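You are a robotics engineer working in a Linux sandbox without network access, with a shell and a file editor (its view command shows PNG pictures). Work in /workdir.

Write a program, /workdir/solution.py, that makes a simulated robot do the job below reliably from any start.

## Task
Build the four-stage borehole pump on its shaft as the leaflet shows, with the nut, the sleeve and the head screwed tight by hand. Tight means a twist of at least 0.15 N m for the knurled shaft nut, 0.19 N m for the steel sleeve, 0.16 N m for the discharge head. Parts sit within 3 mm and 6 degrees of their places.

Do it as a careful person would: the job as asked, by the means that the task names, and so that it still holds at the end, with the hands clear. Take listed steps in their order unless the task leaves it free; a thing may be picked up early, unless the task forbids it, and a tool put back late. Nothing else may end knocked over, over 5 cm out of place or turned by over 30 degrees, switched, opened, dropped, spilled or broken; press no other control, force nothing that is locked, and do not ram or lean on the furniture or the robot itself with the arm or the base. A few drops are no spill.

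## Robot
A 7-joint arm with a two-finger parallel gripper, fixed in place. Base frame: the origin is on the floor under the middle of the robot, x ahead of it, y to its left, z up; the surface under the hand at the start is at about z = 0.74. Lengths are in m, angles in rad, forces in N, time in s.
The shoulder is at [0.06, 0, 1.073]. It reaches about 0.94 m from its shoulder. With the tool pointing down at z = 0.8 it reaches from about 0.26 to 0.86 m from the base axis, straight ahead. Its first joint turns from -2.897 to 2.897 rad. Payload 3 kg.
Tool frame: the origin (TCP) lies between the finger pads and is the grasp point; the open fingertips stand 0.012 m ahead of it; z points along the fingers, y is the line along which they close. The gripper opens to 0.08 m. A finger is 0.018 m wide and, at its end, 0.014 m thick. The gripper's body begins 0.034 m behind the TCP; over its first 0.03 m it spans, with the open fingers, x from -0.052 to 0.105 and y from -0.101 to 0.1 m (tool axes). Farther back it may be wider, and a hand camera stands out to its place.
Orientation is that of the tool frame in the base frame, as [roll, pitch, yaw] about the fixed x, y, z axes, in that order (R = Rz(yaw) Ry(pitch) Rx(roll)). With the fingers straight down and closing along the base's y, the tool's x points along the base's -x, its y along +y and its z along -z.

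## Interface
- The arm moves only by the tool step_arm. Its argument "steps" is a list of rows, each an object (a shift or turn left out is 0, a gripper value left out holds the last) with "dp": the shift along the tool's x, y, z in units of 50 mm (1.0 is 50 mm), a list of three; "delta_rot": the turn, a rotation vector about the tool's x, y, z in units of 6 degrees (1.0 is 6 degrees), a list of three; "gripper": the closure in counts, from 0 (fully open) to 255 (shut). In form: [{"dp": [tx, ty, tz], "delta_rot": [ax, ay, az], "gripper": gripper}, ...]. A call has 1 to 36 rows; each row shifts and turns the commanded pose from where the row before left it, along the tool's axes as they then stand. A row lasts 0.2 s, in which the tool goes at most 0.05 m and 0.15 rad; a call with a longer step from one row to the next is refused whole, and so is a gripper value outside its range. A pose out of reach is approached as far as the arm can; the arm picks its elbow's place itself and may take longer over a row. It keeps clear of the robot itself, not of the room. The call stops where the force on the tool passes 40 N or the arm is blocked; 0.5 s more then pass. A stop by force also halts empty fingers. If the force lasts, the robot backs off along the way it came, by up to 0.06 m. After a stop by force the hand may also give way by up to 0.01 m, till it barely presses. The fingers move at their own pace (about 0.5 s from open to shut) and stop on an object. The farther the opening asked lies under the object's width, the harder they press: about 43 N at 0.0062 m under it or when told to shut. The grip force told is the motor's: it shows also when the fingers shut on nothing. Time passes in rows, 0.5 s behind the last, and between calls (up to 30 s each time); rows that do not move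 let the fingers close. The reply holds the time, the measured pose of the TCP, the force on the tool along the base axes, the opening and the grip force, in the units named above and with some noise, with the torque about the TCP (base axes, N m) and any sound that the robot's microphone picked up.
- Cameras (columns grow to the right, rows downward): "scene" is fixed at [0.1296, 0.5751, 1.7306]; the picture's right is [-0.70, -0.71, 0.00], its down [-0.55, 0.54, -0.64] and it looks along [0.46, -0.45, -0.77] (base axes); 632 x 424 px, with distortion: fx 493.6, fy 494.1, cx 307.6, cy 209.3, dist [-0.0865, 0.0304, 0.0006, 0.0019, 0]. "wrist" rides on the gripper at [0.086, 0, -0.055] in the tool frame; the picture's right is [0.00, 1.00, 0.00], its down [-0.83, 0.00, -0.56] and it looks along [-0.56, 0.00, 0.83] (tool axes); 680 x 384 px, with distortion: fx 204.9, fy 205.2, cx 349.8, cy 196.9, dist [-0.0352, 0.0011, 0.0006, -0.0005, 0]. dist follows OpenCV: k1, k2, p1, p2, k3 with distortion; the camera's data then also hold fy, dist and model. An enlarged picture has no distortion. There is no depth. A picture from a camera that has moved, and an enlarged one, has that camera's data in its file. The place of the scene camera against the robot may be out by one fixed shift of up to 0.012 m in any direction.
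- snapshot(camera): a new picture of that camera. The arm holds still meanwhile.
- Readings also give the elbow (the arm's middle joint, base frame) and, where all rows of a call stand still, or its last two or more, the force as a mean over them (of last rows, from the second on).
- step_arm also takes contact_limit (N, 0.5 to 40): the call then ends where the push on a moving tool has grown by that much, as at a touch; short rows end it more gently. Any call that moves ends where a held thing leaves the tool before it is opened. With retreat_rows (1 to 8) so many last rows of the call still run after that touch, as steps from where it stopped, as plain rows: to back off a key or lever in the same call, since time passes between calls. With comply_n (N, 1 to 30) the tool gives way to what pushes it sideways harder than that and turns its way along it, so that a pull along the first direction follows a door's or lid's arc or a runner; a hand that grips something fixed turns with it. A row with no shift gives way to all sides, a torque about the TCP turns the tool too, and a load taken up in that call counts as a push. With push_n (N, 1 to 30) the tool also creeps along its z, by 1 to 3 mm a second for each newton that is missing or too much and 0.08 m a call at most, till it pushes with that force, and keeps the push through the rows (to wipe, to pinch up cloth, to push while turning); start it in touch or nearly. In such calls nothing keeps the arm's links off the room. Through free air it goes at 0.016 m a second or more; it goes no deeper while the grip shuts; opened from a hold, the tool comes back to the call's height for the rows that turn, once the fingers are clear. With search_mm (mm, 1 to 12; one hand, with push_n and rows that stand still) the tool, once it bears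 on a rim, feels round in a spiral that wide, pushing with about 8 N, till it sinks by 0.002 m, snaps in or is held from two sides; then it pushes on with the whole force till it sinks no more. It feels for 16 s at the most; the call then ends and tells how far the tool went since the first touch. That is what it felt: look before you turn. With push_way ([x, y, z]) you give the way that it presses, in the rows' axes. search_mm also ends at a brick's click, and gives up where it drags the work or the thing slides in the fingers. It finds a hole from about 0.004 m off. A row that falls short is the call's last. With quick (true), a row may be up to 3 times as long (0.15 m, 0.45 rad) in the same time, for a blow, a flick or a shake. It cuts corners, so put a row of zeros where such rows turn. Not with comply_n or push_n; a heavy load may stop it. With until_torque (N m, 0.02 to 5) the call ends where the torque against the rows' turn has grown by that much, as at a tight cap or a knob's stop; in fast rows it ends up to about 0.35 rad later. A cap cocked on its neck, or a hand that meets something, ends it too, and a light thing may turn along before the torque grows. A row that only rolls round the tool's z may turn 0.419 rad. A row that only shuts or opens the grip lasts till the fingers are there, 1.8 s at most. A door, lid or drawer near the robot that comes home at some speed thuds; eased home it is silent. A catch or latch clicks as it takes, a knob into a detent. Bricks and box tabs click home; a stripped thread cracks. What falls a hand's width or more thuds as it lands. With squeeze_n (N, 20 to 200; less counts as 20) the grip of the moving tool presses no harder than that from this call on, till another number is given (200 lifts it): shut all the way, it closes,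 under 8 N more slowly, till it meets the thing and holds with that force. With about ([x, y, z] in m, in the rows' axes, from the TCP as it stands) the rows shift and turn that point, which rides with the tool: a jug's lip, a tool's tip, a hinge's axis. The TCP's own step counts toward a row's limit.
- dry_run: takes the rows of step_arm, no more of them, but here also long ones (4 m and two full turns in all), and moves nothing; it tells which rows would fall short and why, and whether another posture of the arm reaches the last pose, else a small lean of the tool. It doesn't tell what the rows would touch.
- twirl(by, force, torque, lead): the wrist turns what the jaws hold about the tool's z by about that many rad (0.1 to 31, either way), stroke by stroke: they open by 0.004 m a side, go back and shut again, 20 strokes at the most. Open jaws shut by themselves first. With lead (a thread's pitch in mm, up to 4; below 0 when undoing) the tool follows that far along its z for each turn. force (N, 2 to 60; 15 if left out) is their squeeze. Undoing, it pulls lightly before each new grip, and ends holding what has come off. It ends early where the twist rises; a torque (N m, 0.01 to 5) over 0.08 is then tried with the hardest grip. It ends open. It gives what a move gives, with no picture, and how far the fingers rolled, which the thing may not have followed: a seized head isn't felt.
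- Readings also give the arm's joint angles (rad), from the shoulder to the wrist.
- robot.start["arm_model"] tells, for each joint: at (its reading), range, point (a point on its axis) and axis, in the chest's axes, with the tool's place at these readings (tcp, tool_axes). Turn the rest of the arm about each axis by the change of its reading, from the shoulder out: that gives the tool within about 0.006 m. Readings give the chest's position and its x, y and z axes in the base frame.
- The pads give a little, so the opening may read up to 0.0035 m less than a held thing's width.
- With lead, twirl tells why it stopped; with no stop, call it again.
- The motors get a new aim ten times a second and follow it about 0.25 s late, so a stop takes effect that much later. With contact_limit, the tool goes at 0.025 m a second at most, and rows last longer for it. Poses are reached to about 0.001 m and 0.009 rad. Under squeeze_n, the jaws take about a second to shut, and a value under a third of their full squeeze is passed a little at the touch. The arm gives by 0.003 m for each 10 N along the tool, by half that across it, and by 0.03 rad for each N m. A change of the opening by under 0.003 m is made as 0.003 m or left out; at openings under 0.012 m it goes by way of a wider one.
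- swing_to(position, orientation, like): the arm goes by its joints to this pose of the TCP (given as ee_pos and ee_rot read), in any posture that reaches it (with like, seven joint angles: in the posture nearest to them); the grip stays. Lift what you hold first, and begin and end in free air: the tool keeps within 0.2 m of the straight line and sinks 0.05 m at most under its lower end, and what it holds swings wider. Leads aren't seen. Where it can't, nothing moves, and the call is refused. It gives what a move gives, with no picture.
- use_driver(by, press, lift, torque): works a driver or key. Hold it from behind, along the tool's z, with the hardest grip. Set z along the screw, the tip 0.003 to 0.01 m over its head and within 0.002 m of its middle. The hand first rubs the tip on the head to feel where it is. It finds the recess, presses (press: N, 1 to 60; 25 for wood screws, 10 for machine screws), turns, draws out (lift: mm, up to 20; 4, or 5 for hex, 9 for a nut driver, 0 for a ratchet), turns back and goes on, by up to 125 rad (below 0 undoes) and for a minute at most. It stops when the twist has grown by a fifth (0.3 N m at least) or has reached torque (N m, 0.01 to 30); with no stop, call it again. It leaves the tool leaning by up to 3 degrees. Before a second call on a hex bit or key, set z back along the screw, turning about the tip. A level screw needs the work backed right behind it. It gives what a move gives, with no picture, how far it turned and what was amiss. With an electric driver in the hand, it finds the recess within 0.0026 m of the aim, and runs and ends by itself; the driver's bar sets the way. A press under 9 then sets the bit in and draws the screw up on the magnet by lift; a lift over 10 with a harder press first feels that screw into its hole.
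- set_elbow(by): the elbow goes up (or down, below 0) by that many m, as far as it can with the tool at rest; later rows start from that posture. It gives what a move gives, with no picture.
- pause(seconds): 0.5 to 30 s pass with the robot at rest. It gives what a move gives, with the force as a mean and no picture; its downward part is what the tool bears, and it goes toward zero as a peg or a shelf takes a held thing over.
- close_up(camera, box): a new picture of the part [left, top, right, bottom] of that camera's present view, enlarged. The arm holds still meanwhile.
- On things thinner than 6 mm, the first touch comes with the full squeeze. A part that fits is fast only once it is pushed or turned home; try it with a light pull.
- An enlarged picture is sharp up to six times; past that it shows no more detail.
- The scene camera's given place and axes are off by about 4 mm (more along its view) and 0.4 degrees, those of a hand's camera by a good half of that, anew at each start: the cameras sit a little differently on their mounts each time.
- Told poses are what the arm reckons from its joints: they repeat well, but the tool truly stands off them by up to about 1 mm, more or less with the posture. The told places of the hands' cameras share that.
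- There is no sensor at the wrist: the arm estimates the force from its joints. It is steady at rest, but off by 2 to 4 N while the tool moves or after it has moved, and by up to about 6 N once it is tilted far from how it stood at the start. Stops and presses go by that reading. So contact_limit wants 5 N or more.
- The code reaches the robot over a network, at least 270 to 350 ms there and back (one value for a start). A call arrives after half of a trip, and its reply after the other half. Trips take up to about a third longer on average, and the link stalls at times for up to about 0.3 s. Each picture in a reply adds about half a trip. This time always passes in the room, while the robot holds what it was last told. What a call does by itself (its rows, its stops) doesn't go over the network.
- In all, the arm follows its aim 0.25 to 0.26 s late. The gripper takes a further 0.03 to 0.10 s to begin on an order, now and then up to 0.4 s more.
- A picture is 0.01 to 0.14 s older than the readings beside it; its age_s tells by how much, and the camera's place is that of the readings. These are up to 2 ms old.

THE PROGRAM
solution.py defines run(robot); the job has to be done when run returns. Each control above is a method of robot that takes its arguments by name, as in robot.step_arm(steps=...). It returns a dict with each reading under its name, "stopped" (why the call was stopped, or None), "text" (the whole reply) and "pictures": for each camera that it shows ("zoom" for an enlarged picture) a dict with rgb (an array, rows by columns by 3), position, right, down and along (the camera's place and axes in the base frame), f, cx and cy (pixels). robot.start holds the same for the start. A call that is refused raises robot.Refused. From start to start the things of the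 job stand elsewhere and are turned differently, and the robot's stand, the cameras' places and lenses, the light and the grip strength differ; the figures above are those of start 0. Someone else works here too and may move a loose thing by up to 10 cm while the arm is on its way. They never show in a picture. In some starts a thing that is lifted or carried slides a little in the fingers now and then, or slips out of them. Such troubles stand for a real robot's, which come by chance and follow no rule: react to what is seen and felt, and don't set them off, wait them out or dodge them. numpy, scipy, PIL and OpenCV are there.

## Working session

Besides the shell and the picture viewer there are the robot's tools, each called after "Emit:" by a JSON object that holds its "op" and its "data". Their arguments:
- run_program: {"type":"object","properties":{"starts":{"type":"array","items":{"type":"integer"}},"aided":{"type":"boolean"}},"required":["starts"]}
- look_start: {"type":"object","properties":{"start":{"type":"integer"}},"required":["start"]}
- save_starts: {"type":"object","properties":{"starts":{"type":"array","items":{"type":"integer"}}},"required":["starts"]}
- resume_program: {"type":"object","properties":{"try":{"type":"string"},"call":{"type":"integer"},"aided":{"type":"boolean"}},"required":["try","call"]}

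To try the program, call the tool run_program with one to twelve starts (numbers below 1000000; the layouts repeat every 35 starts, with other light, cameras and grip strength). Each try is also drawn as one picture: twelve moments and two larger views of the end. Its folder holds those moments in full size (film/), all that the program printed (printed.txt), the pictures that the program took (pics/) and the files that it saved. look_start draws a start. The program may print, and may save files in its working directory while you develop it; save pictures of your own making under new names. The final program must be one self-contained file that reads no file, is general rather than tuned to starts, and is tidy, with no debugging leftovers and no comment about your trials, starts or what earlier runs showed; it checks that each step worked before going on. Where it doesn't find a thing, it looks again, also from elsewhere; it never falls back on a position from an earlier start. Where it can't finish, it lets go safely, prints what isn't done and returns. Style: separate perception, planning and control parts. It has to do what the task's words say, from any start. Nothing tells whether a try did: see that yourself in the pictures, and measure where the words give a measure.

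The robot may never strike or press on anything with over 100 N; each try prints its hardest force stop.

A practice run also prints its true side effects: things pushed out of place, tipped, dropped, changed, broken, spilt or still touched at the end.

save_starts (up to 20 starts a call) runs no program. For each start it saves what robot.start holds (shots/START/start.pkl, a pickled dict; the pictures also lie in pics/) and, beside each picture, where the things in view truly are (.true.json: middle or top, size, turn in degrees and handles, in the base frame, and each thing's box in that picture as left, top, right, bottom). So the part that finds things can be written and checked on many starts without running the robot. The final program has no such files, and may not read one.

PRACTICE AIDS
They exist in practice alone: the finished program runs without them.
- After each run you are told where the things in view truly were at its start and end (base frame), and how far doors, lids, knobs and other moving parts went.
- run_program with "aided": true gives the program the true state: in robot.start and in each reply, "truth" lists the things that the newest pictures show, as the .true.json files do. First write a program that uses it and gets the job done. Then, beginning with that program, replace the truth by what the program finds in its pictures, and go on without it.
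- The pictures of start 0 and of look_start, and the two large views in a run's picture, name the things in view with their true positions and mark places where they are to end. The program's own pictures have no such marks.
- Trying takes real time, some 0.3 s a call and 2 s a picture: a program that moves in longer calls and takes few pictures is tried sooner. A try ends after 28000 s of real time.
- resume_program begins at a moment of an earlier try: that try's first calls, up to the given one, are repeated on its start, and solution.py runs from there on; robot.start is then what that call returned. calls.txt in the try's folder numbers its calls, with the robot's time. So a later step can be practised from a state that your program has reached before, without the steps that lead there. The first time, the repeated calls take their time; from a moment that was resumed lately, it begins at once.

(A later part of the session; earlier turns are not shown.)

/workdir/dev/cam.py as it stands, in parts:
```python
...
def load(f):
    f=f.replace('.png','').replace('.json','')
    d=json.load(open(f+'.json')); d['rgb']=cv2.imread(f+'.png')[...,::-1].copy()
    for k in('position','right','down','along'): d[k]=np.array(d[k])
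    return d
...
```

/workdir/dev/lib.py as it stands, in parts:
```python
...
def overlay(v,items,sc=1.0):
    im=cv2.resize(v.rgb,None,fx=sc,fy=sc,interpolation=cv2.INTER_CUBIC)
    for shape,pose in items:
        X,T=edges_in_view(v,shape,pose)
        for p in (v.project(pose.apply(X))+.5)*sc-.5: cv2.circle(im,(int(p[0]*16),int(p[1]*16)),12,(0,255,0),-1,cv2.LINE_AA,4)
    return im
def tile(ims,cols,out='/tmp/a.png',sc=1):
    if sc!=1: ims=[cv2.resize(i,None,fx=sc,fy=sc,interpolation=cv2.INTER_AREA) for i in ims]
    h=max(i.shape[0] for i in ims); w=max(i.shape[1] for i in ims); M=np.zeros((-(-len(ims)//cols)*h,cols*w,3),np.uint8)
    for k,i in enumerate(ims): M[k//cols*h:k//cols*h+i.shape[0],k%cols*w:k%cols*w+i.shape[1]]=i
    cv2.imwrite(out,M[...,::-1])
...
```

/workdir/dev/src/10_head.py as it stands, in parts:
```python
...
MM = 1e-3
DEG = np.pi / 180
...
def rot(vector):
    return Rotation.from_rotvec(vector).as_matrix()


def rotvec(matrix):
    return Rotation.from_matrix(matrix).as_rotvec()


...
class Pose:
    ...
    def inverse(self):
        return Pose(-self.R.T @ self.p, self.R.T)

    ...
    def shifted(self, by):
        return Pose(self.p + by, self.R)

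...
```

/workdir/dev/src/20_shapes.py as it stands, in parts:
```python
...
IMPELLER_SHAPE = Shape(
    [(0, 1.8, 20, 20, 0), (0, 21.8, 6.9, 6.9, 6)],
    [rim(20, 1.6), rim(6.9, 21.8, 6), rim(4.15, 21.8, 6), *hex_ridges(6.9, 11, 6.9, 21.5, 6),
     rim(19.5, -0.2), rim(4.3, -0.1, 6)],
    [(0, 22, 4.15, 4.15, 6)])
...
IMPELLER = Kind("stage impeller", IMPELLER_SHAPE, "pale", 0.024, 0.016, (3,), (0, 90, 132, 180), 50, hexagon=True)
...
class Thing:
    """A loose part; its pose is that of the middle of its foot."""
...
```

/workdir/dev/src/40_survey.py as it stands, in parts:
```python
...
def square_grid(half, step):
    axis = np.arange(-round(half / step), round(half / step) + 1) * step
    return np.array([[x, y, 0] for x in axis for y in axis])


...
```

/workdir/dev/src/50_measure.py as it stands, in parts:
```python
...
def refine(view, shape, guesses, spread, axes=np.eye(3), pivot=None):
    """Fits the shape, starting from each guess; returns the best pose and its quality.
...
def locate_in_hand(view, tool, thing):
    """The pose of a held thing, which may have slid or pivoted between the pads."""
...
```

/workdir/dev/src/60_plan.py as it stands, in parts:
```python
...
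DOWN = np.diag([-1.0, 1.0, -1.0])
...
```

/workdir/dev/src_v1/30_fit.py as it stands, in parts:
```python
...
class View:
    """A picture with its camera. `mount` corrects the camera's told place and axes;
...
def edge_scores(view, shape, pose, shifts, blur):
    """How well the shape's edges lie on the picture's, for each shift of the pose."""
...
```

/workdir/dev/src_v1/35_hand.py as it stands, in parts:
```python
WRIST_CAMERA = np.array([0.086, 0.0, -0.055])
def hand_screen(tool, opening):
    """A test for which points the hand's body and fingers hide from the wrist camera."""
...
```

```bash
cd /workdir; cat dev/lib.py; cat dev/src/30_fit.py dev/src/35_hand.py dev/src/50_measure.py
```

```text
import sys,glob,json,os,pickle
sys.path.insert(0,'/workdir/dev')
for _f in sorted(glob.glob('/workdir/dev/src/*.py')): exec(compile(open(_f).read(),_f,'exec'))
from cam import load
def log(*a): pass
np.set_printoptions(precision=4,suppress=True,linewidth=160)
def rundir(run): return glob.glob(f'/workdir/runs/{run:03d}_*')[0]
def pic(run,n): return load(glob.glob(f'{rundir(run)}/pics/{n:03d}_*.png')[0])
def overlay(v,items,sc=1.0):
    im=cv2.resize(v.rgb,None,fx=sc,fy=sc,interpolation=cv2.INTER_CUBIC)
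    for shape,pose in items:
        X,T=edges_in_view(v,shape,pose)
        for p in (v.project(pose.apply(X))+.5)*sc-.5: cv2.circle(im,(int(p[0]*16),int(p[1]*16)),12,(0,255,0),-1,cv2.LINE_AA,4)
    return im
def tile(ims,cols,out='/tmp/a.png',sc=1):
    if sc!=1: ims=[cv2.resize(i,None,fx=sc,fy=sc,interpolation=cv2.INTER_AREA) for i in ims]
    h=max(i.shape[0] for i in ims); w=max(i.shape[1] for i in ims); M=np.zeros((-(-len(ims)//cols)*h,cols*w,3),np.uint8)
    for k,i in enumerate(ims): M[k//cols*h:k//cols*h+i.shape[0],k%cols*w:k%cols*w+i.shape[1]]=i
    cv2.imwrite(out,M[...,::-1])
def peaks(views,pose,rs,zs,sides=0,k=10,shape=None,centres=[(0,0)],turn=0):
    from scipy.ndimage import maximum_filter
    M=np.zeros((len(zs),len(rs)))
    a=(np.arange(72)+.5)/72*2*np.pi; nm=(np.floor(a*sides/(2*np.pi))+.5)*2*np.pi/sides if sides else a
    U=np.c_[np.cos(a+turn),np.sin(a+turn),0*a]/np.cos(a-nm)[:,None]; T=np.c_[-np.sin(nm+turn),np.cos(nm+turn),0*a]@pose.R.T
    for c in centres:
      X=pose.apply((rs[None,:,None,None]*U+zs[:,None,None,None]*UP+[*c,0])*MM)
      for v in views: M+=np.sqrt(v.contrast(v.project(X),v.normals(X,T),.7)).mean(-1)/len(views)/len(centres)
    I=np.argwhere(M==maximum_filter(M,5)); I=sorted(I,key=lambda i:-M[tuple(i)])[:k]
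    return [(round(float(rs[j]),1),round(float(zs[i]),1),round(float(M[i,j]),2)) for i,j in I]
KN={'stage impeller':'impeller','diffuser bowl':'bowl','shaft bush':'bush','valve seat':'seat','check valve':'valve','knurled shaft nut':'nut','steel sleeve':'sleeve','discharge head':'head'}
def truth(s):
    T={}
    for c in('scene','wrist'):
        d=json.load(open(f'/workdir/shots/{s}/pics/000_{c}.true.json'))
        for t in d['things']: T[(t['name'],tuple(t['centre']))]=t
    return list(T.values())
def start(s): return pickle.load(open(f'/workdir/shots/{s}/start.pkl','rb'))
KK=dict(impeller=IMPELLER,bowl=BOWL,bush=BUSH,seat=SEAT,valve=VALVE,nut=NUT,sleeve=SLEEVE,head=HEAD)
COL=dict(bench=(40,70,40),grey=(120,120,120),red=(255,0,0),blue=(0,0,255),brass=(180,120,0),yellow=(255,255,0),dark=(120,0,120),pale=(255,255,255),steel=(0,200,200))
def show(p):
    im=np.zeros(p.in_view.shape+(3,),np.uint8); im[p.masks['open']]=60
    for k,c in COL.items(): im[p.masks[k]]=c
    return im
def start_views(s):
    st=start(s); tool=Pose(np.array(st['ee_pos']),Rotation.from_euler('xyz',st['ee_rot']).as_matrix())
    return View(st['pictures']['scene']),View(st['pictures']['wrist'],screen=hand_screen(tool,.08))
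# ======================================================================================
# Perception: cameras and edge fits
# ======================================================================================

class View:
    """A picture with its camera. `mount` corrects the camera's told place and axes;
    `screen` tells which base-frame points the robot's own hand hides from it."""

    def __init__(self, picture, mount=np.zeros(6), screen=None):
        self.rgb = picture["rgb"]
        self.size = np.array(self.rgb.shape[1::-1])
        self.told = Pose(np.array(picture["position"], float),
                         np.array([picture[k] for k in ("right", "down", "along")], float).T)
        self.focal = np.array([picture["f"], picture.get("fy", picture["f"])], float)
        self.centre = np.array([picture["cx"], picture["cy"]], float)
        self.dist = np.array(picture.get("dist", np.zeros(5)), float)
        self.screen = screen
        self._gradients = {}
        self.set_mount(mount)

    def set_mount(self, mount):
        self.pose = self.told @ Pose(mount[:3], rot(mount[3:]))

    def project(self, points):
        """Pixels of base-frame points; points behind the camera fall far outside."""
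        local = (points - self.pose.p) @ self.pose.R
        x, y = np.moveaxis(local[..., :2] / np.maximum(local[..., 2:], 1e-4), -1, 0)
        if self.dist.any():
            k1, k2, p1, p2, k3 = self.dist
            r2 = np.minimum(x * x + y * y, 6.0)
            k = 1 + r2 * (k1 + r2 * (k2 + r2 * k3))
            x, y = (x * k + 2 * p1 * x * y + p2 * (r2 + 2 * x * x),
                    y * k + p1 * (r2 + 2 * y * y) + 2 * p2 * x * y)
        return self.centre + self.focal * np.stack([x, y], axis=-1)

    def in_frame(self, pixels, margin=2):
        return ((pixels >= margin) & (pixels <= self.size - 1 - margin)).all(axis=-1)

    def shows(self, points):
        shown = self.in_frame(self.project(points))
        return shown & ~self.screen(points) if self.screen else shown

    def scale_at(self, point):
        """Pixels per metre."""
        return self.focal[0] / max((point - self.pose.p) @ self.pose.R[:, 2], 0.01)

    def normals(self, points, tangents):
        along = unit(self.project(points + tangents * 1e-4) - self.project(points))
        return along[..., ::-1] * [1, -1]

    def contrast(self, pixels, normals, blur):
        """Strength of the edges at these pixels, across the given normals."""
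        if blur not in self._gradients:
            smooth = cv2.GaussianBlur(np.log(self.rgb.astype(np.float32) + 20), (0, 0), blur)
            self._gradients[blur] = [cv2.Sobel(smooth, cv2.CV_32F, *d, scale=blur / 8)
                                     for d in ((1, 0), (0, 1))]
        gx, gy = (sample(g, pixels) for g in self._gradients[blur])
        return np.linalg.norm(gx * normals[..., :1] + gy * normals[..., 1:], axis=-1)


def sample(image, pixels):
    """Interpolated values of an image at an array of pixels (0 outside of it)."""
    flat = np.clip(pixels.reshape(-1, 2), -1e4, 1e4).astype(np.float32)
    rows = -(-len(flat) // 1024)
    padded = np.resize(flat, (rows, 1024, 2))
    values = cv2.remap(image, padded, None, cv2.INTER_LINEAR)
    return values.reshape(rows * 1024, -1)[:len(flat)].reshape(pixels.shape[:-1] + image.shape[2:])


FAINT_EDGE, CLEAR_EDGE = 0.012, 0.06


def edges_in_view(view, shape, pose):
    points, tangents = shape.visible_edges(pose.inverse().apply(view.pose.p))
    shown = view.shows(pose.apply(points))
    return points[shown], tangents[shown]


def edge_scores(view, shape, pose, shifts, blur):
    """How well the shape's edges lie on the picture's, for each shift of the pose."""
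    points, tangents = edges_in_view(view, shape, pose)
    if len(points) < 20:
        return np.zeros(len(shifts))
    keep = slice(None, None, max(1, len(points) // 120))
    points, tangents = pose.apply(points[keep]), tangents[keep] @ pose.R.T
    normals = view.normals(points, tangents)
    pixels = view.project(points + np.asarray(shifts)[:, None])
    along = view.contrast(pixels, normals[:, ::-1] * [1, -1], blur)
    across = view.contrast(pixels, normals, blur)
    return (np.minimum(across, CLEAR_EDGE) / CLEAR_EDGE * (across > 1.5 * along)).mean(axis=1)


def nearest_edges(view, pixels, normals, width):
    """Offsets along the normals to the edges near these pixels, and the edges' weights."""
    offsets = np.linspace(-width, width, int(4 * width) + 1)
    profile = view.contrast(pixels[:, None] + normals[:, None] * offsets[:, None], normals[:, None], 1.0)
    middle = profile[:, 1:-1]
    peak = (middle >= profile[:, :-2]) & (middle > profile[:, 2:]) & (middle > FAINT_EDGE)
    merit = peak * np.sqrt(middle) * np.exp(-(offsets[1:-1] / width) ** 2)
    row, best = np.arange(len(pixels)), merit.argmax(axis=1)
    left, top, right = (profile[row, best + k] for k in range(3))
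    finer = 0.5 * (left - right) / np.minimum(left - 2 * top + right, -1e-9)
    found = offsets[best + 1] + np.clip(finer, -0.5, 0.5) * (offsets[1] - offsets[0])
    return found, peak[row, best] * np.minimum(top / CLEAR_EDGE, 1.0)


def fit_edges(views, shape, place, start, spread, widths=(8, 5, 3, 2.5)):
    """Adjusts the numbers `start` till the shape at the pose `place(numbers)` lies on the
    edges in the views. `spread` tells how far each number may be expected to be off.
    Returns the adjusted numbers."""
    start, spread = np.array(start, float), np.array(spread, float)
    numbers = start.copy()
    for width in widths:
        pose = place(numbers)
        edges = [edges_in_view(v, shape, pose) for v in views]
        if sum(len(points) for points, _ in edges) < 30:
            break

        def pixels_at(trial):
            placed = place(trial)
            return [v.project(placed.apply(points)) for v, (points, _) in zip(views, edges)]

        for _ in range(3):
            pose = place(numbers)
            normals = [v.normals(pose.apply(p), t @ pose.R.T) for v, (p, t) in zip(views, edges)]
            pixels = pixels_at(numbers)
            hits = [nearest_edges(v, px, n, width) for v, px, n in zip(views, pixels, normals) if len(px)]
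            misses, weights = (np.concatenate(h) for h in zip(*hits))
            slopes = np.array([
                ((np.vstack(pixels_at(numbers + step)) - np.vstack(pixels)) * np.vstack(normals)).sum(axis=1)
                for step in np.diag(spread * 1e-3)]).T / 1e-3
            change = np.zeros(len(numbers))
            for _ in range(4):
                trust = 0.2 * weights / (1 + ((misses - slopes @ change) / (0.3 * width)) ** 2)
                change = np.linalg.solve(slopes.T @ (slopes * trust[:, None]) + np.eye(len(numbers)),
                                         slopes.T @ (trust * misses) - (numbers - start) / spread)
            numbers = numbers + change * spread
    return numbers




WRIST_CAMERA = np.array([0.086, 0.0, -0.055])


def hand_screen(tool, opening):
    """A test for which points the hand's body and fingers hide from the wrist camera."""
    def hidden(points):
        ray = tool.inverse().apply(points) - WRIST_CAMERA
        covered = -ray[..., 0] > 2.6 * ray[..., 2]
        for face in (0.011, 0.0, -0.011):
            share = (face - WRIST_CAMERA[0]) / np.minimum(ray[..., 0], -1e-6)
            out = np.abs(ray[..., 1]) * share - opening / 2
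            ahead = WRIST_CAMERA[2] + ray[..., 2] * share
            covered |= (share < 1) & (ahead < 0.013) & (out > -0.001) & (
                out < 0.017 + np.clip(-ahead * 0.7, 0, 0.015))
        return covered
    return hidden


# ======================================================================================
# Perception: exact poses from enlarged pictures
# ======================================================================================

GOOD_FIT, SURE_FIT = 0.6, 0.8
NO_SHIFT = np.zeros((1, 3))


def fit_quality(views, shape, pose):
    return float(np.mean([edge_scores(v, shape, pose, NO_SHIFT, 1.5)[0] for v in views]))


def best_shifts(view, shape, poses, shifts, blur):
    """Each pose at its best shift, the best of them first."""
    scored = []
    for pose in poses:
        scores = edge_scores(view, shape, pose, shifts, blur)
        scored.append((scores.max(), pose.shifted(shifts[scores.argmax()])))
    return [pose for _, pose in sorted(scored, key=lambda s: -s[0])]


def refine(view, shape, guesses, spread, axes=np.eye(3), pivot=None):
    """Fits the shape, starting from each guess; returns the best pose and its quality.
    `spread` holds three shifts along and three turns about `axes`, through `pivot`."""
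    results = []
    for guess in guesses:
        frame = Pose(guess.apply(UP * shape.height / 2) if pivot is None else pivot, axes)
        local = frame.inverse() @ guess

        def place(numbers):
            return frame @ Pose(numbers[:3], rot(numbers[3:])) @ local

        pose = place(fit_edges([view], shape, place, np.zeros(6), np.maximum(spread, 1e-6)))
        results.append((pose, fit_quality([view], shape, pose)))
    return max(results, key=lambda r: r[1])


def turned(pose, angles):
    return [pose @ Pose(np.zeros(3), rot_z(a)) for a in angles]


def locate_stand(view, rough):
    """The stand's pose near a rough place, and the quality of the fit."""
    step = 2.5 / view.scale_at(rough)
    guesses = best_shifts(view, STAND_SHAPE, turned(standing_at(rough), np.arange(0, 90, 5) * DEG),
                          square_grid(0.025, step), 2.5)
    return refine(view, STAND_SHAPE, guesses[:2], [0.003, 0.003, 0, 0, 0, 0.05])


def calibrate(views, stand):
    """From views all round the stand: its exact pose, and how the camera sits on the hand."""
    def place(numbers):
        for view in views:
            view.set_mount(numbers[3:])
        return standing_at(numbers, numbers[2])

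    numbers = fit_edges(views, STAND_SHAPE, place, [*stand.p[:2], heading(stand.R[:, 0]), *np.zeros(6)],
                        [0.005, 0.005, 0.05, *[0.003] * 3, *[0.004] * 3], widths=(12, 12, 8, 5, 3, 2.5))
    stand = place(numbers)
    return stand, numbers[3:], fit_quality(views, STAND_SHAPE, stand)


def shaft_yaw(views, stand):
    """The heading of a corner of the shaft's hexagon."""
    yaws = np.arange(0, 60, 2) * DEG
    scores = [fit_quality(views, SHAFT_SHAPE, standing_at(stand.p, yaw)) for yaw in yaws]
    return fit_edges(views, SHAFT_SHAPE, lambda n: standing_at(stand.p, n[0]),
                     [yaws[np.argmax(scores)]], [0.05], widths=(3, 2.5))[0]


def spun(kind, poses):
    """These poses, with each turn of the part's hexagon if it has one."""
    return [p for pose in poses for p in turned(pose, np.arange(-30, 30, 10) * DEG if kind.hexagon else [0])]


def locate_near(view, thing, reach):
    """The thing's pose within `reach` of where it is believed to be, and the fit's quality."""
    kind, middle = thing.kind, Pose(thing.centre)
    shifts = square_grid(reach, max(2.5 / view.scale_at(thing.centre), reach / 50))
    swings = [0] if thing.on_end else np.arange(-9, 10, 3) * DEG
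    poses = [pose @ middle.inverse() @ thing.pose for pose in turned(middle, swings)]
    guesses = best_shifts(view, kind.shape, spun(kind, poses), shifts, 2.5)[:3]
    return refine(view, kind.shape, guesses, [0.003, 0.003, 0, 0, 0, 0.1 * (kind.hexagon or not thing.on_end)])


def locate_resting(view, kind, point, lean, reach):
    """The pose of a part that rests near a point at this lean, whichever way it points."""
    shape = kind.shape
    yaws = [0] if lean in (0, 180) else np.arange(0, 180 if kind.even else 360, 10) * DEG
    poses = [resting_at(shape, point, yaw, lean * DEG) for yaw in yaws]
    if len(poses) > 1:
        poses = best_shifts(view, shape, poses, square_grid(reach, 5 / view.scale_at(point)), 4.0)[:4]
        reach = 0.003
    return max((locate_near(view, Thing(kind, pose), reach) for pose in poses), key=lambda fit: fit[1])


def recognise(view, believed, kinds, reach):
    """What is really near a thing's believed place: a part of one of these kinds, standing or
    tipped over. None if nothing fits."""
    def at_rest(kind, lean):
        ray = believed.centre - view.pose.p
        middle = resting_at(kind.shape, believed.centre, 0, lean * DEG).apply(UP * kind.shape.height / 2)
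        point = view.pose.p + ray * (middle[2] - view.pose.p[2]) / ray[2]
        pose, quality = locate_resting(view, kind, point, lean, reach)
        return Thing(kind, pose), quality - 0.06 * (lean > 0)

    pose, quality = locate_near(view, believed, reach)
    fits = [(Thing(believed.kind, pose), quality)]
    for on_end, kind in itertools.product((True, False), kinds):
        fits += [at_rest(kind, lean) for lean in kind.rests
                 if (lean % 180 == 0) == on_end and not (kind.even and lean == 180)]
        if max(quality for _, quality in fits) > SURE_FIT:
            break
    thing, quality = max(fits, key=lambda fit: fit[1])
    log("  look", thing.kind.name, thing.centre, (thing.centre - believed.centre)[:2] / MM, round(lean_of(thing.pose.R) / DEG), [round(q, 2) for _, q in fits])  #dbg
    return thing if quality > GOOD_FIT else None


def locate_in_hand(view, tool, thing):
    """The pose of a held thing, which may have slid or pivoted between the pads."""
    shape = thing.kind.shape
    local = tool.inverse() @ thing.pose
    poses = [tool @ Pose(np.zeros(3), rot([0, a, 0])) @ local for a in np.arange(-20, 21, 4) * DEG]
    shifts = square_grid(0.012, 0.0007)[:, [0, 2, 1]] @ tool.R.T
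    guesses = [thing.pose] + best_shifts(view, shape, poses, shifts, 3.0)[:3]
    spin = 0.04 if thing.kind.hexagon else 0
    return refine(view, shape, guesses, [0.002, 0.0007, 0.002, 0.004, 0.03, spin], tool.R, tool.p)


def locate_on_pump(view, kind, axis, play, lowest, highest):
    """The pose of a part within `play` of the pump's axis, its foot between two heights, and
    the quality of the fit."""
    shape = kind.shape
    poses = turned(axis.at_height(lowest), np.arange(0, 60 if kind is HEAD else 1, 6) * DEG)
    heights = np.arange(0, highest - lowest, 0.0007)[:, None] * UP
    shifts = (heights[:, None] + square_grid(play, 0.001)).reshape(-1, 3)
    sideways = max(play / 2, 0.0003)
    pose, quality = refine(view, shape, best_shifts(view, shape, poses, shifts, 2.0)[:2],
                           [sideways, sideways, 0.002, 0.02, 0.02, 0.05 if kind.hexagon else 0])
    return pose, quality * (pose.p[2] > lowest)
```

```bash
cd /workdir; grep -n "in hand" runs/032_start3/printed.txt | head -24 | cut -c1-140; grep -n "diffuser bowl \[\|in hand\|on pump" runs/032_start1/printed.txt | sed -n 12,60p | cut -c1-140; for s in 1 3 4 5; do grep -h "   grip" runs/032_start$s/printed.txt | awk '{print $NF}' | sort -n | sed -n '1p;$p' | xargs; done
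```

```text
12:[41 75 p21]   in hand [-0.55 -0.62  3.12] [-0.   10.65  0.05] 0.83
16:[46 84 p22]   in hand [ 1.12 -0.04 -2.07] [-0.01 -6.54 -0.23] 0.89
18:[49 87 p23]   in hand [-0.256   0.0691 -0.049 ] [-0.04 -2.92  0.  ] 0.85
27:[70 124 p28]   in hand [-0.25 -1.12  8.18] [-0.   11.38  0.41] 0.79
31:[76 133 p29]   in hand [-0.93 -0.17 -3.67] [ -0.05 -11.92  -0.29] 0.9
44:[108 190 p40]   in hand [-0.953  -0.2185  0.3548] [-0.02  3.12 -0.23] 0.9
57:[130 224 p44]   in hand [-0.7542 -0.6568  0.5624] [ 0.0303 -0.2078 -0.    ] 0.86
70:[155 266 p48]   in hand [-0.6375 -0.1238  0.1025] [-0.01  3.28  0.14] 0.86
83:[178 300 p52]   in hand [-0.284  -0.4921  0.2127] [ 0.0188 -0.4884 -0.0007] 0.85
96:[198 336 p56]   in hand [-1.13 -0.45  3.33] [-0.02 10.82  0.24] 0.85
100:[203 343 p57]   in hand [-0.97  0.33 -3.09] [  0.02 -12.4    0.19] 0.92
102:[206 347 p58]   in hand [0.8941 0.0554 0.9491] [-0.03  6.1   0.29] 0.87
111:[226 382 p63]   in hand [-0.07 -0.93  3.05] [-0.06 10.72  0.9 ] 0.84
115:[232 390 p64]   in hand [-3.57  0.32 -1.26] [ -0.05 -13.11  -0.57] 0.96
117:[235 393 p65]   in hand [ 2.72  0.32 -1.36] [-0.01  1.56 -0.05] 0.88
126:[255 428 p70]   in hand [ 0.4  -1.07  3.08] [-0.05 10.71  0.72] 0.84
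130:[260 436 p71]   in hand [-0.5443 -0.0742  0.7206] [ -0.12 -10.05  -1.09] 0.92
132:[263 439 p72]   in hand [0.9733 0.1347 0.1931] [-0.01  3.16 -0.28] 0.89
143:[286 480 p77]   in hand [ 0.39 -1.44  7.63] [0.   9.34 0.49] 0.81
147:[292 489 p78]   in hand [-0.55  0.26 -3.47] [ 0.04 -9.68  0.38] 0.95
149:[295 492 p79]   in hand [ 0.5958 -0.342   0.0788] [ 0.01  3.25 -0.24] 0.89
158:[315 527 p84]   in hand [ 0.51 -1.61  2.77] [-0.03 11.16  0.8 ] 0.85
162:[320 535 p85]   in hand [-0.71  0.39 -2.47] [  0.01 -11.82  -0.24] 0.97
164:[323 538 p86]   in hand [-0.0414 -0.0562 -1.1237] [ 0.0006  0.0902 -0.0955] 0.89
54:[114 196 p37]   look diffuser bowl [0.3332 0.3785 0.751 ] [ 0.01 -4.6 ] 0 [0.85, 0.85, 0.69]
61:[120 207 p38] STEP 3 diffuser bowl [0.688, 0.103, 0.251, 2.51, -0.044, 0.536, -0.857]
63:[137 238 p45]   on pump [ 0.19  0.06 -3.17] 0.7099631894509536 0.0
64:[139 240 p46]   on pump [-0.18  0.55 -3.08] 1.3767462982142178 0.0
65:[142 244 p47]   look diffuser bowl [0.3555 0.332  0.751 ] [-1.75 -1.1 ] 180 [0.67, 0.67, 0.74, 0.27]
71:[153 269 p49]   in hand [ 2.34 -0.47  1.12] [-0.341  -0.0232 -0.0119] 0.92
74:[162 288 p50]   look diffuser bowl [0.3959 0.2369 0.766 ] [ -1.36 -13.52] 90 [0.21, 0.19, 0.13, 0.18]
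75:[165 296 p52]   look diffuser bowl [0.6539 0.3214 0.751 ] [-1.43  0.35] 0 [0.87, 0.87, 0.71]
80:[174 313 p54]   in hand [-0.5638  0.7726  0.9767] [-0.0438 -0.4304  0.0015] 0.83
86:[185 328 p55]   on pump [ 0.4602 -0.5099 -0.8514] 0.6604571349284213 0.7
93:[196 349 p58]   in hand [-2.39  0.12  1.17] [ 0.01 -1.33  0.36] 0.84
100:[203 358 p59]   on pump [ 0.2427 -0.1941 -0.8251] 0.2614160795329891 0.71
101:[203 358 p59] STEP 5 diffuser bowl [0.651, 0.346, 0.216, 1.955, -0.096, 0.845, -1.967]
102:[206 363 p60]   look diffuser bowl [0.4193 0.2227 0.751 ] [-1.87 -0.34] 180 [0.69, 0.69, 0.83]
108:[217 383 p62]   in hand [0.92 0.78 2.25] [-0.1734  0.0818  0.    ] 0.85
111:[226 399 p63]   look diffuser bowl [0.4516 0.206  0.766 ] [-1.83  0.28] 90 [0.89, 0.26, 0.2]
119:[235 415 p64] STEP 5 diffuser bowl [0.508, 0.209, -0.099, 2.508, 0.852, 0.627, -2.36]
121:[252 447 p71]   on pump [ 0.53 -0.13 -1.73] 1.0153384670795407 0.43
122:[254 449 p72]   on pump [ 0.716  -0.1655 -1.1682] 1.341328570413069 0.38
123:[257 454 p73]   look diffuser bowl [0.4572 0.1551 0.751 ] [-2.03  0.04] 0 [0.66, 0.66, 0.65, 0.28]
128:[265 471 p75]   in hand [-0.2155 -0.7158  0.4703] [-0.0118 -0.1607  0.    ] 0.71
134:[277 487 p76]   on pump [ 0.1566 -0.2417 -0.5043] 0.8725144357770745 0.51
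135:[279 489 p77]   on pump [ 0.01 -0.14  8.71] 0.42445261107634724 0.74
137:[279 489 p77] STEP 5 diffuser bowl [0.916, 0.305, -0.066, 1.936, 0.03, 0.901, 0.141]
138:[281 490 p78]   on pump [-0.14  0.1   8.91] 0.3396913423969206 0.74
140:[281 490 p78] STEP 5 diffuser bowl [0.922, 0.302, -0.07, 1.937, 0.014, 0.901, 0.154]
141:[283 492 p79]   on pump [-0.04  0.02  8.82] 0.3407523914284905 0.77
143:[283 492 p79] STEP 5 diffuser bowl [0.915, 0.309, -0.065, 1.929, 0.03, 0.908, 0.14]
144:[285 493 p80]   on pump [ 0.05 -0.02  8.7 ] 0.26839470831395584 0.73
146:[285 493 p80] STEP 5 diffuser bowl [0.915, 0.305, -0.066, 1.932, 0.03, 0.908, 0.14]
147:[287 495 p81]   on pump [-0.21  0.01  8.76] 0.3952027786873981 0.74
149:[287 495 p81] STEP 5 diffuser bowl [0.918, 0.302, -0.066, 1.937, 0.021, 0.901, 0.145]
150:[289 497 p82]   on pump [-0.13  0.    8.69] 0.4018046691689602 0.74
152:[289 497 p82] STEP 5 diffuser bowl [0.916, 0.305, -0.066, 1.936, 0.021, 0.899, 0.145]
153:[291 498 p83]   on pump [-0.25  0.13  8.79] 0.4533441288656167 0.74
20.6 21.2
32.3 33.3
24.5 35.9
25.8 39.2
```

```bash
cd /workdir; ls runs/032_start1/pics/*.png | wc -l; ls runs/032_start1/pics/*.png | sed -n '1,4p;45,52p' ; cat >> dev/lib.py <<'E'
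def P(run,s,k):
    fs=[f for f in sorted(glob.glob(f'/workdir/runs/{run:03d}_start{s}/pics/*.png'),key=lambda f:int(os.path.basename(f).split('_')[0])) if not os.path.basename(f).startswith('000')]
    return load(fs[k-1])
def ST(run,s):
    return pickle.load(open(sorted(glob.glob(f'/workdir/runs/{run:03d}_start{s}/state*.pkl'))[0],'rb'))
def V(run,s,k,opening=None):
    p=P(run,s,k); v=View(p,ST(run,s)['mount'])
    return v
E
cat dev/cam.py | head -30; cat > /tmp/v1.py <<'E'
exec(open('/workdir/dev/lib.py').read())
ims=[P(32,1,k)['rgb'] for k in (37,47,60,73,75,77)]
print([i.shape for i in ims])
tile(ims,2,sc=.9)
E
python3 /tmp/v1.py
```

```text
85
runs/032_start1/pics/000_scene.png
runs/032_start1/pics/000_wrist.png
runs/032_start1/pics/001_wrist.png
runs/032_start1/pics/002_scene.png
runs/032_start1/pics/160_wrist.png
runs/032_start1/pics/162_wrist.png
runs/032_start1/pics/166_zoom.png
runs/032_start1/pics/168_zoom.png
runs/032_start1/pics/171_zoom.png
runs/032_start1/pics/176_zoom.png
runs/032_start1/pics/184_zoom.png
runs/032_start1/pics/194_zoom.png
import json,numpy as np,cv2
def load(f):
    f=f.replace('.png','').replace('.json','')
    d=json.load(open(f+'.json')); d['rgb']=cv2.imread(f+'.png')[...,::-1].copy()
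    for k in('position','right','down','along'): d[k]=np.array(d[k])
    return d
def axes(c): return np.array([c['right'],c['down'],c['along']])
def proj(c,X):
    d=(np.asarray(X)-c['position'])@axes(c).T
    x,y=d[...,0]/d[...,2],d[...,1]/d[...,2]
    if 'dist' in c:
        k1,k2,p1,p2,k3=c['dist']; r2=x*x+y*y; k=1+k1*r2+k2*r2*r2+k3*r2**3
        x,y=x*k+2*p1*x*y+p2*(r2+2*x*x),y*k+p1*(r2+2*y*y)+2*p2*x*y
    return np.stack([c['cx']+c['f']*x,c['cy']+c.get('fy',c['f'])*y],-1)
def ray(c,uv):
    uv=np.asarray(uv,float)
    if 'dist' in c:
        K=np.array([[c['f'],0,c['cx']],[0,c['fy'],c['cy']],[0,0,1]])
        xy=cv2.undistortPointsIter(uv.reshape(-1,1,2),K,np.array(c['dist'],float),None,None,(3,50,1e-9)).reshape(uv.shape)
    else: xy=(uv-[c['cx'],c['cy']])/c['f']
    d=np.concatenate([xy,np.ones(xy.shape[:-1]+(1,))],-1)@axes(c)
    return d/np.linalg.norm(d,axis=-1,keepdims=True)
def onz(c,uv,z):
    d=ray(c,uv); return c['position']+d*((z-c['position'][2])/d[...,2])[...,None]
def tri(obs):
    A=0;b=0
    for c,uv in obs:
        d=ray(c,uv); M=np.eye(3)-np.outer(d,d); A=A+M; b=b+M@c['position']
    return np.linalg.solve(A,b)
[(385, 680, 3), (385, 680, 3), (385, 680, 3), (385, 680, 3), (385, 680, 3), (385, 680, 3)]
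```

View /tmp/a.png

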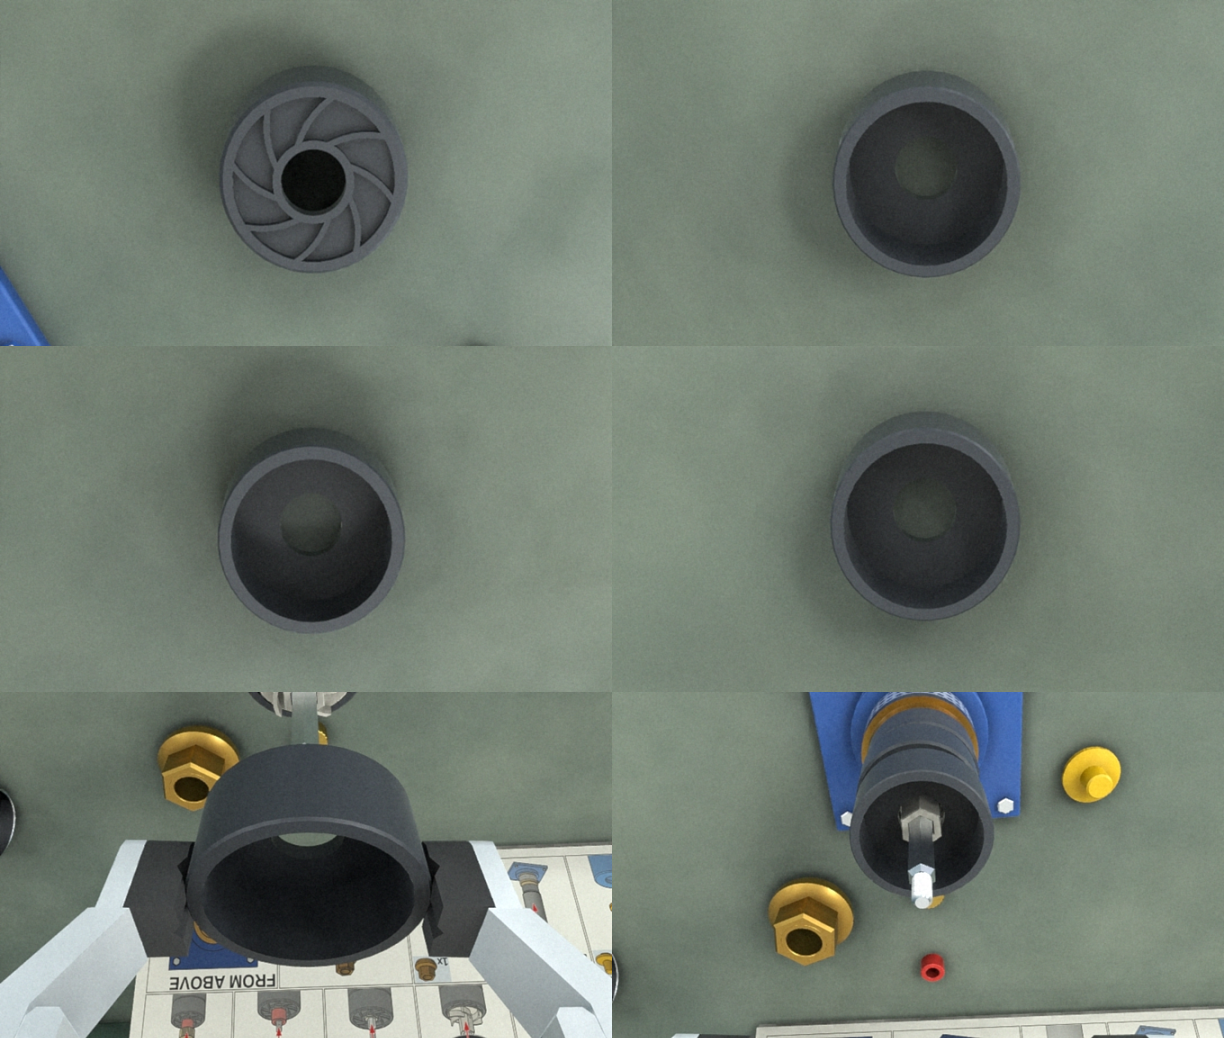

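```bash
cd /workdir; cat >> dev/lib.py <<'E'
def toolof(v):
    T=Pose(WRIST_CAMERA,np.array([[0,1,0],[-.8290,0,-.5592],[-.5592,0,.8290]]).T)
    return v.told@T.inverse()
E
cat > /tmp/v2.py <<'E'
exec(open('/workdir/dev/lib.py').read())
ims=[P(32,3,k)['rgb'] for k in (21,22,28,40,48,56)]
tile(ims,2,sc=.95)
print(json.load(open(glob.glob('/workdir/runs/032_start3/pics/*_zoom.json')[0])))
E
python3 /tmp/v2.py
```

```text
{'position': [0.6207, 0.1311, 1.0565], 'right': [-0.5994, 0.8005, 0.0033], 'down': [0.6643, 0.495, 0.5601], 'along': [0.4467, 0.3379, -0.8284], 'f': 1208.4, 'cx': 344.2, 'cy': 595.9, 'age_s': 0.033}
```

View /tmp/a.png

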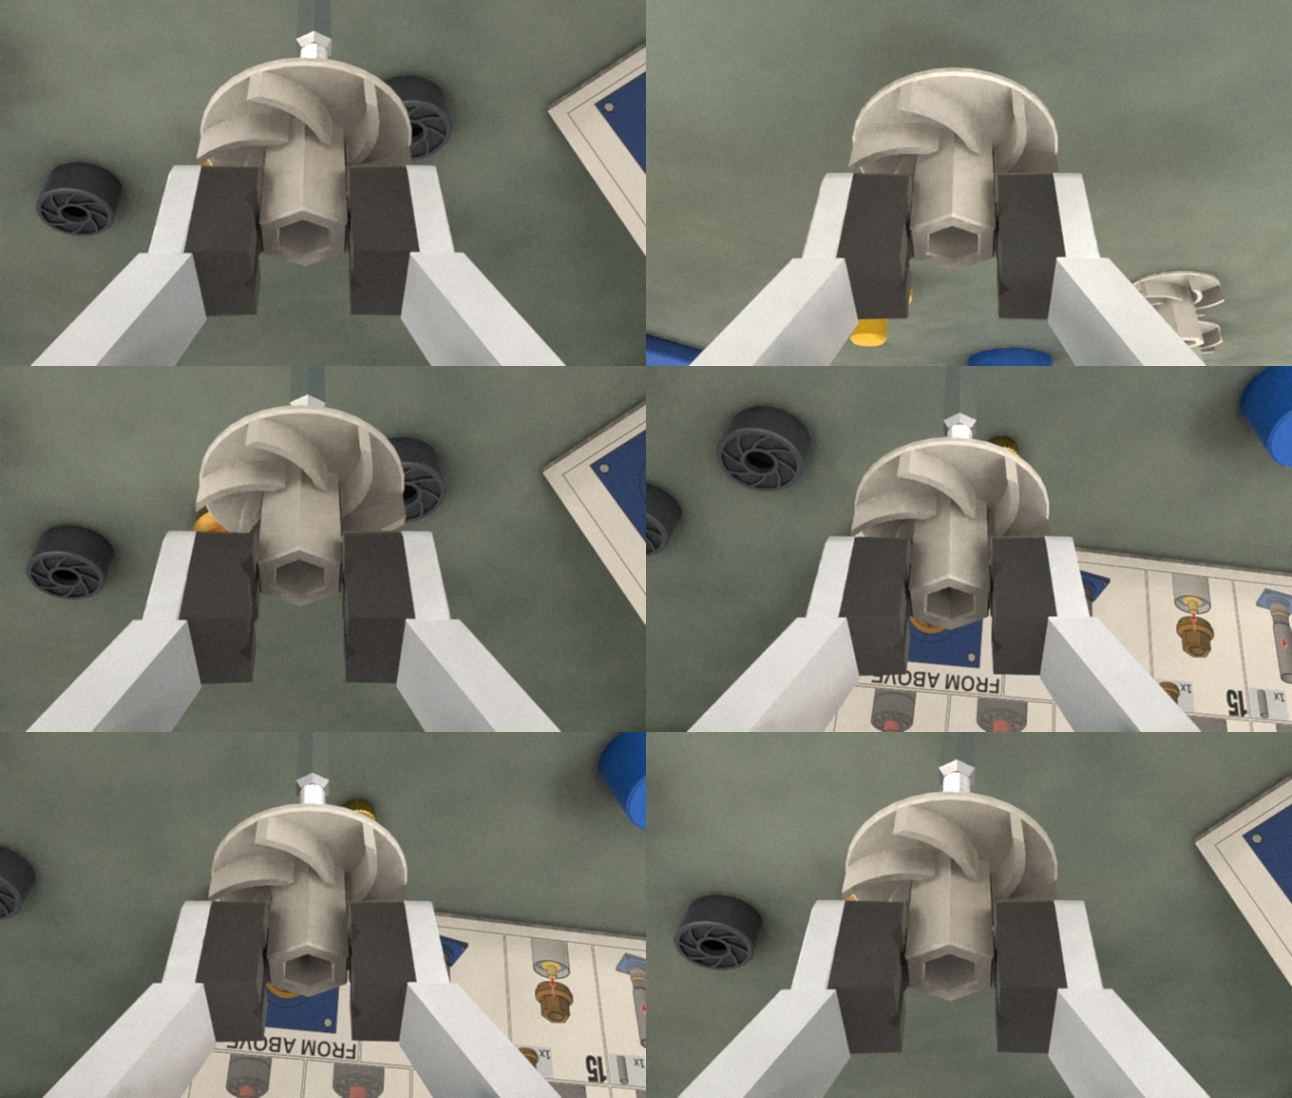

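```bash
cd /workdir; cat > /tmp/v3.py <<'E'
exec(open('/workdir/dev/lib.py').read())
ims=[]
for k in (21,28,48,56):
    v=V(32,3,k); tool=toolof(v); v.screen=hand_screen(tool,.0151)
    th=Thing(IMPELLER,tool@Pose(np.array([0,0,.024]),DOWN))
    pose,q=locate_in_hand(v,tool,th); l=tool.inverse()@pose
    print(k,l.p/MM,rotvec(l.R@DOWN)/DEG,q)
    p0,q0=refine(v,IMPELLER_SHAPE,[th.pose],[0.002, 0.0007, 0.002, 0.004, 0.03, .04], tool.R, tool.p); l=tool.inverse()@p0
    print('   ',l.p/MM,rotvec(l.R@DOWN)/DEG,q0)
    if k in (21,28): ims+=[overlay(v,[(IMPELLER_SHAPE,pose)],2)[60:640,380:950],overlay(v,[(IMPELLER_SHAPE,p0)],2)[60:640,380:950]]
tile(ims,2)
E
python3 /tmp/v3.py
```

```text
21 [ 1.3893  0.054  27.7606] [-0.0031 10.7664 -0.1236] 0.8327057762712565
    [ 0.3118  0.0643 23.5074] [ 0.0193  0.7865 -0.0002] 0.5971146424377672
28 [ 0.4835  0.0856 33.7021] [-0.0005 11.1094  0.0173] 0.7814123910946131
    [-2.2013 -0.0445 24.9431] [ 0.0139 -0.8017  0.0047] 0.3096568152128675
48 [-0.0191  0.0837 25.9983] [ 0.0434  3.4209 -0.1507] 0.8561335608690338
    [ 1.0008  0.3639 22.9351] [-0.005   1.2823 -0.7816] 0.6340953342874934
56 [ 0.1563  0.0764 26.5439] [0.021  3.5002 0.086 ] 0.8418526686918373
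    [-0.8091  0.0491 24.4147] [0.0152 0.4359 0.4354] 0.5927075198117278
```

View /tmp/a.png

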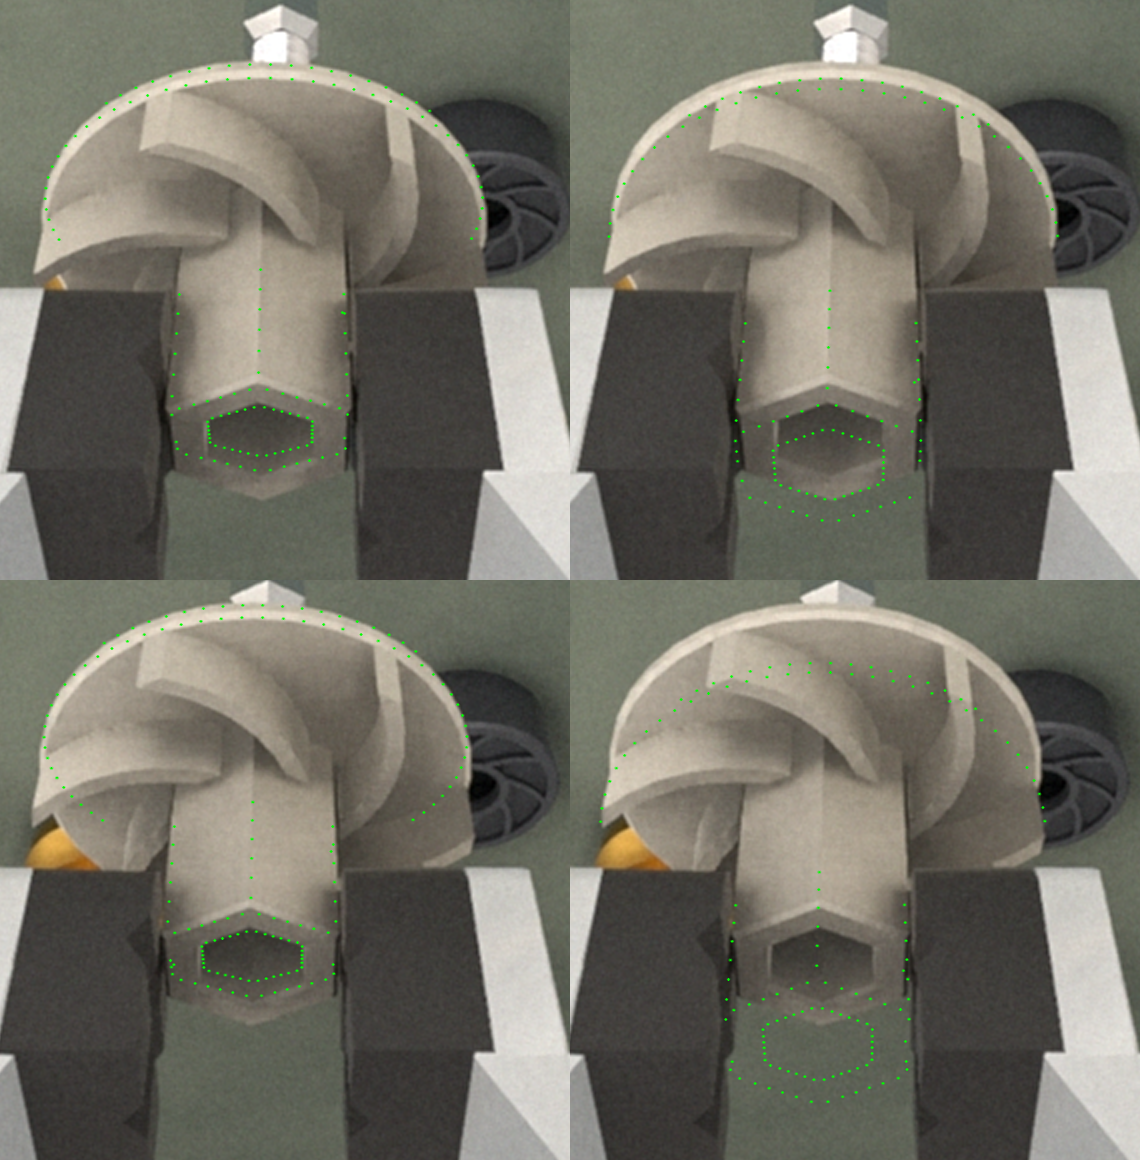

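```bash
cd /workdir; cat > /tmp/ih.py <<'E'
import re,glob
for d in sorted(glob.glob('/workdir/runs/026_*')+glob.glob('/workdir/runs/032_*')+glob.glob('/workdir/runs/014_*')):
    out=[];kind=''
    for l in open(d+'/printed.txt'):
        m=re.search(r'STEP \d+ \w+ (\w+)',l)
        if m: kind=m[1][:3]
        m=re.search(r'p(\d+)\]   in hand \[(.*?)\] \[(.*?)\] ([\d.]+)',l)
        if m:
            p=list(map(float,m[2].split())); r=list(map(float,m[3].split()))
            if abs(r[1])>1.5 or abs(p[2])>2 or abs(p[0])>2: out.append(f"{kind}{m[1]}:{p[0]:.0f},{p[2]:.0f}/{r[1]:.0f}°q{m[4]}")
    print(d[-11:],' '.join(out))
E
python3 /tmp/ih.py; cat > /tmp/v4.py <<'E'
exec(open('/workdir/dev/lib.py').read())
for k in (21,28,48,56,22,40):
    v=V(32,3,k); tool=toolof(v); v.screen=hand_screen(tool,.0151)
    local=Pose(np.array([0,0,.024]),DOWN); out=[]
    for a in np.arange(-8,17,4):
        shifts = square_grid(0.012, 0.0007)[:, [0, 2, 1]] @ tool.R.T
        p=tool@Pose(np.zeros(3),rot([0,a*DEG,0]))@local
        sc=edge_scores(v,IMPELLER_SHAPE,p,shifts,3.0); g=p.shifted(shifts[sc.argmax()])
        p0,q0=refine(v,IMPELLER_SHAPE,[g],[0.002, 0.0007, 0.002, 0.004, 0.03, .04], tool.R, tool.p); l=tool.inverse()@p0
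        out.append(f"{a}:{sc.max():.2f}>{q0:.2f}({rotvec(l.R@DOWN)[1]/DEG:.0f}°,{l.p[0]/MM:.1f},{l.p[2]/MM:.1f})")
    print(k,' '.join(out))
E
python3 /tmp/v4.py
```

```text
/014_start0 imp21:-2,3/2°q0.9 imp29:-3,2/-1°q0.9 imp49:-3,2/-2°q0.88 sle84:0,-5/-2°q0.92
/026_start1 imp31:-0,1/3°q0.88 imp39:-3,2/-0°q0.82 imp47:-0,5/3°q0.85 imp55:-3,1/-1°q0.82
/026_start2 imp21:0,1/3°q0.81 imp29:-3,3/3°q0.93 imp37:-2,3/4°q0.88 imp38:-5,-2/-21°q0.9 imp44:-3,2/-1°q0.92 imp52:0,6/3°q0.84 sle88:1,6/2°q0.9 hea99:0,3/0°q0.97
/032_start1 imp21:0,4/3°q0.89 imp35:-2,1/-1°q0.8 bow49:2,1/-0°q0.92 imp58:-2,1/-1°q0.84 bow62:1,2/0°q0.85
/032_start3 imp21:-1,3/11°q0.83 imp22:1,-2/-7°q0.89 imp23:-0,-0/-3°q0.85 imp28:-0,8/11°q0.79 imp29:-1,-4/-12°q0.9 imp40:-1,0/3°q0.9 imp48:-1,0/3°q0.86 imp56:-1,3/11°q0.85 imp57:-1,-3/-12°q0.92 imp58:1,1/6°q0.87 imp63:-0,3/11°q0.84 imp64:-4,-1/-13°q0.96 imp65:3,-1/2°q0.88 imp70:0,3/11°q0.84 imp71:-1,1/-10°q0.92 imp72:1,0/3°q0.89 imp77:0,8/9°q0.81 imp78:-1,-3/-10°q0.95 imp79:1,0/3°q0.89 imp84:1,3/11°q0.85 imp85:-1,-2/-12°q0.97 imp91:0,8/11°q0.79 imp92:-1,-3/-13°q0.9 imp93:1,0/4°q0.87 imp108:1,1/3°q0.88 bow112:-1,2/-1°q0.86 nut131:-2,2/-1°q0.93 val143:0,0/2°q0.94 sle147:5,27/14°q0.96 sle161:1,2/0°q0.96 sle172:3,0/-5°q0.84 sle212:-2,11/2°q0.9 sle213:2,0/-2°q0.98 sle220:2,-3/-8°q0.81 sle224:1,15/8°q0.94 hea235:-1,5/1°q0.94
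/032_start4 imp21:1,1/4°q0.86 imp37:-0,1/3°q0.9 imp45:-1,1/3°q0.91 val71:1,3/2°q0.93 sle75:2,3/0°q0.94
/032_start5 imp32:-1,5/0°q0.92 nut60:-2,1/-2°q0.92 val73:-0,0/2°q0.86 sle133:2,-3/-5°q0.74 sle137:1,2/1°q0.92
21 -8:0.80>0.81(-4°,-2.0,25.9) -4:0.78>0.86(-1°,0.6,25.0) 0:0.83>0.83(1°,0.8,25.3) 4:0.86>0.86(4°,1.4,25.5) 8:0.87>0.80(9°,1.2,27.6) 12:0.87>0.83(11°,1.4,27.8) 16:0.86>0.81(14°,2.3,28.0)
28 -8:0.76>0.75(-5°,-3.1,31.7) -4:0.75>0.77(-2°,-2.6,32.0) 0:0.80>0.75(0°,1.5,29.6) 4:0.81>0.79(3°,0.8,30.7) 8:0.83>0.75(10°,0.3,33.5) 12:0.85>0.78(11°,0.5,33.7) 16:0.83>0.75(14°,0.8,34.1)
48 -8:0.76>0.82(-4°,-3.9,27.0) -4:0.78>0.85(-1°,-0.9,25.6) 0:0.81>0.85(-0°,-0.7,25.8) 4:0.85>0.86(3°,-0.0,26.0) 8:0.82>0.80(6°,0.5,26.1) 12:0.82>0.79(10°,0.1,28.1) 16:0.79>0.74(15°,0.9,28.8)
56 -8:0.78>0.83(-4°,-3.4,27.4) -4:0.79>0.84(-2°,-3.2,27.5) 0:0.82>0.85(-0°,-0.5,26.2) 4:0.85>0.85(4°,0.2,26.5) 8:0.87>0.83(7°,-0.0,28.0) 12:0.85>0.85(11°,0.3,28.8) 16:0.84>0.81(14°,0.8,29.2)
22 -8:0.81>0.87(-4°,-1.9,25.9) -4:0.84>0.90(-1°,0.6,25.0) 0:0.85>0.90(0°,0.7,25.2) 4:0.87>0.86(2°,1.1,25.4) 8:0.87>0.88(5°,1.7,25.7) 12:0.86>0.80(10°,1.9,27.3) 16:0.85>0.77(15°,2.4,28.0)
40 -8:0.82>0.88(-4°,-2.7,26.5) -4:0.83>0.89(-1°,-0.1,25.4) 0:0.85>0.90(-0°,0.2,25.4) 4:0.89>0.90(3°,0.9,25.7) 8:0.86>0.83(6°,1.1,26.3) 12:0.86>0.81(11°,1.3,27.8) 16:0.82>0.77(14°,2.2,28.1)
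```

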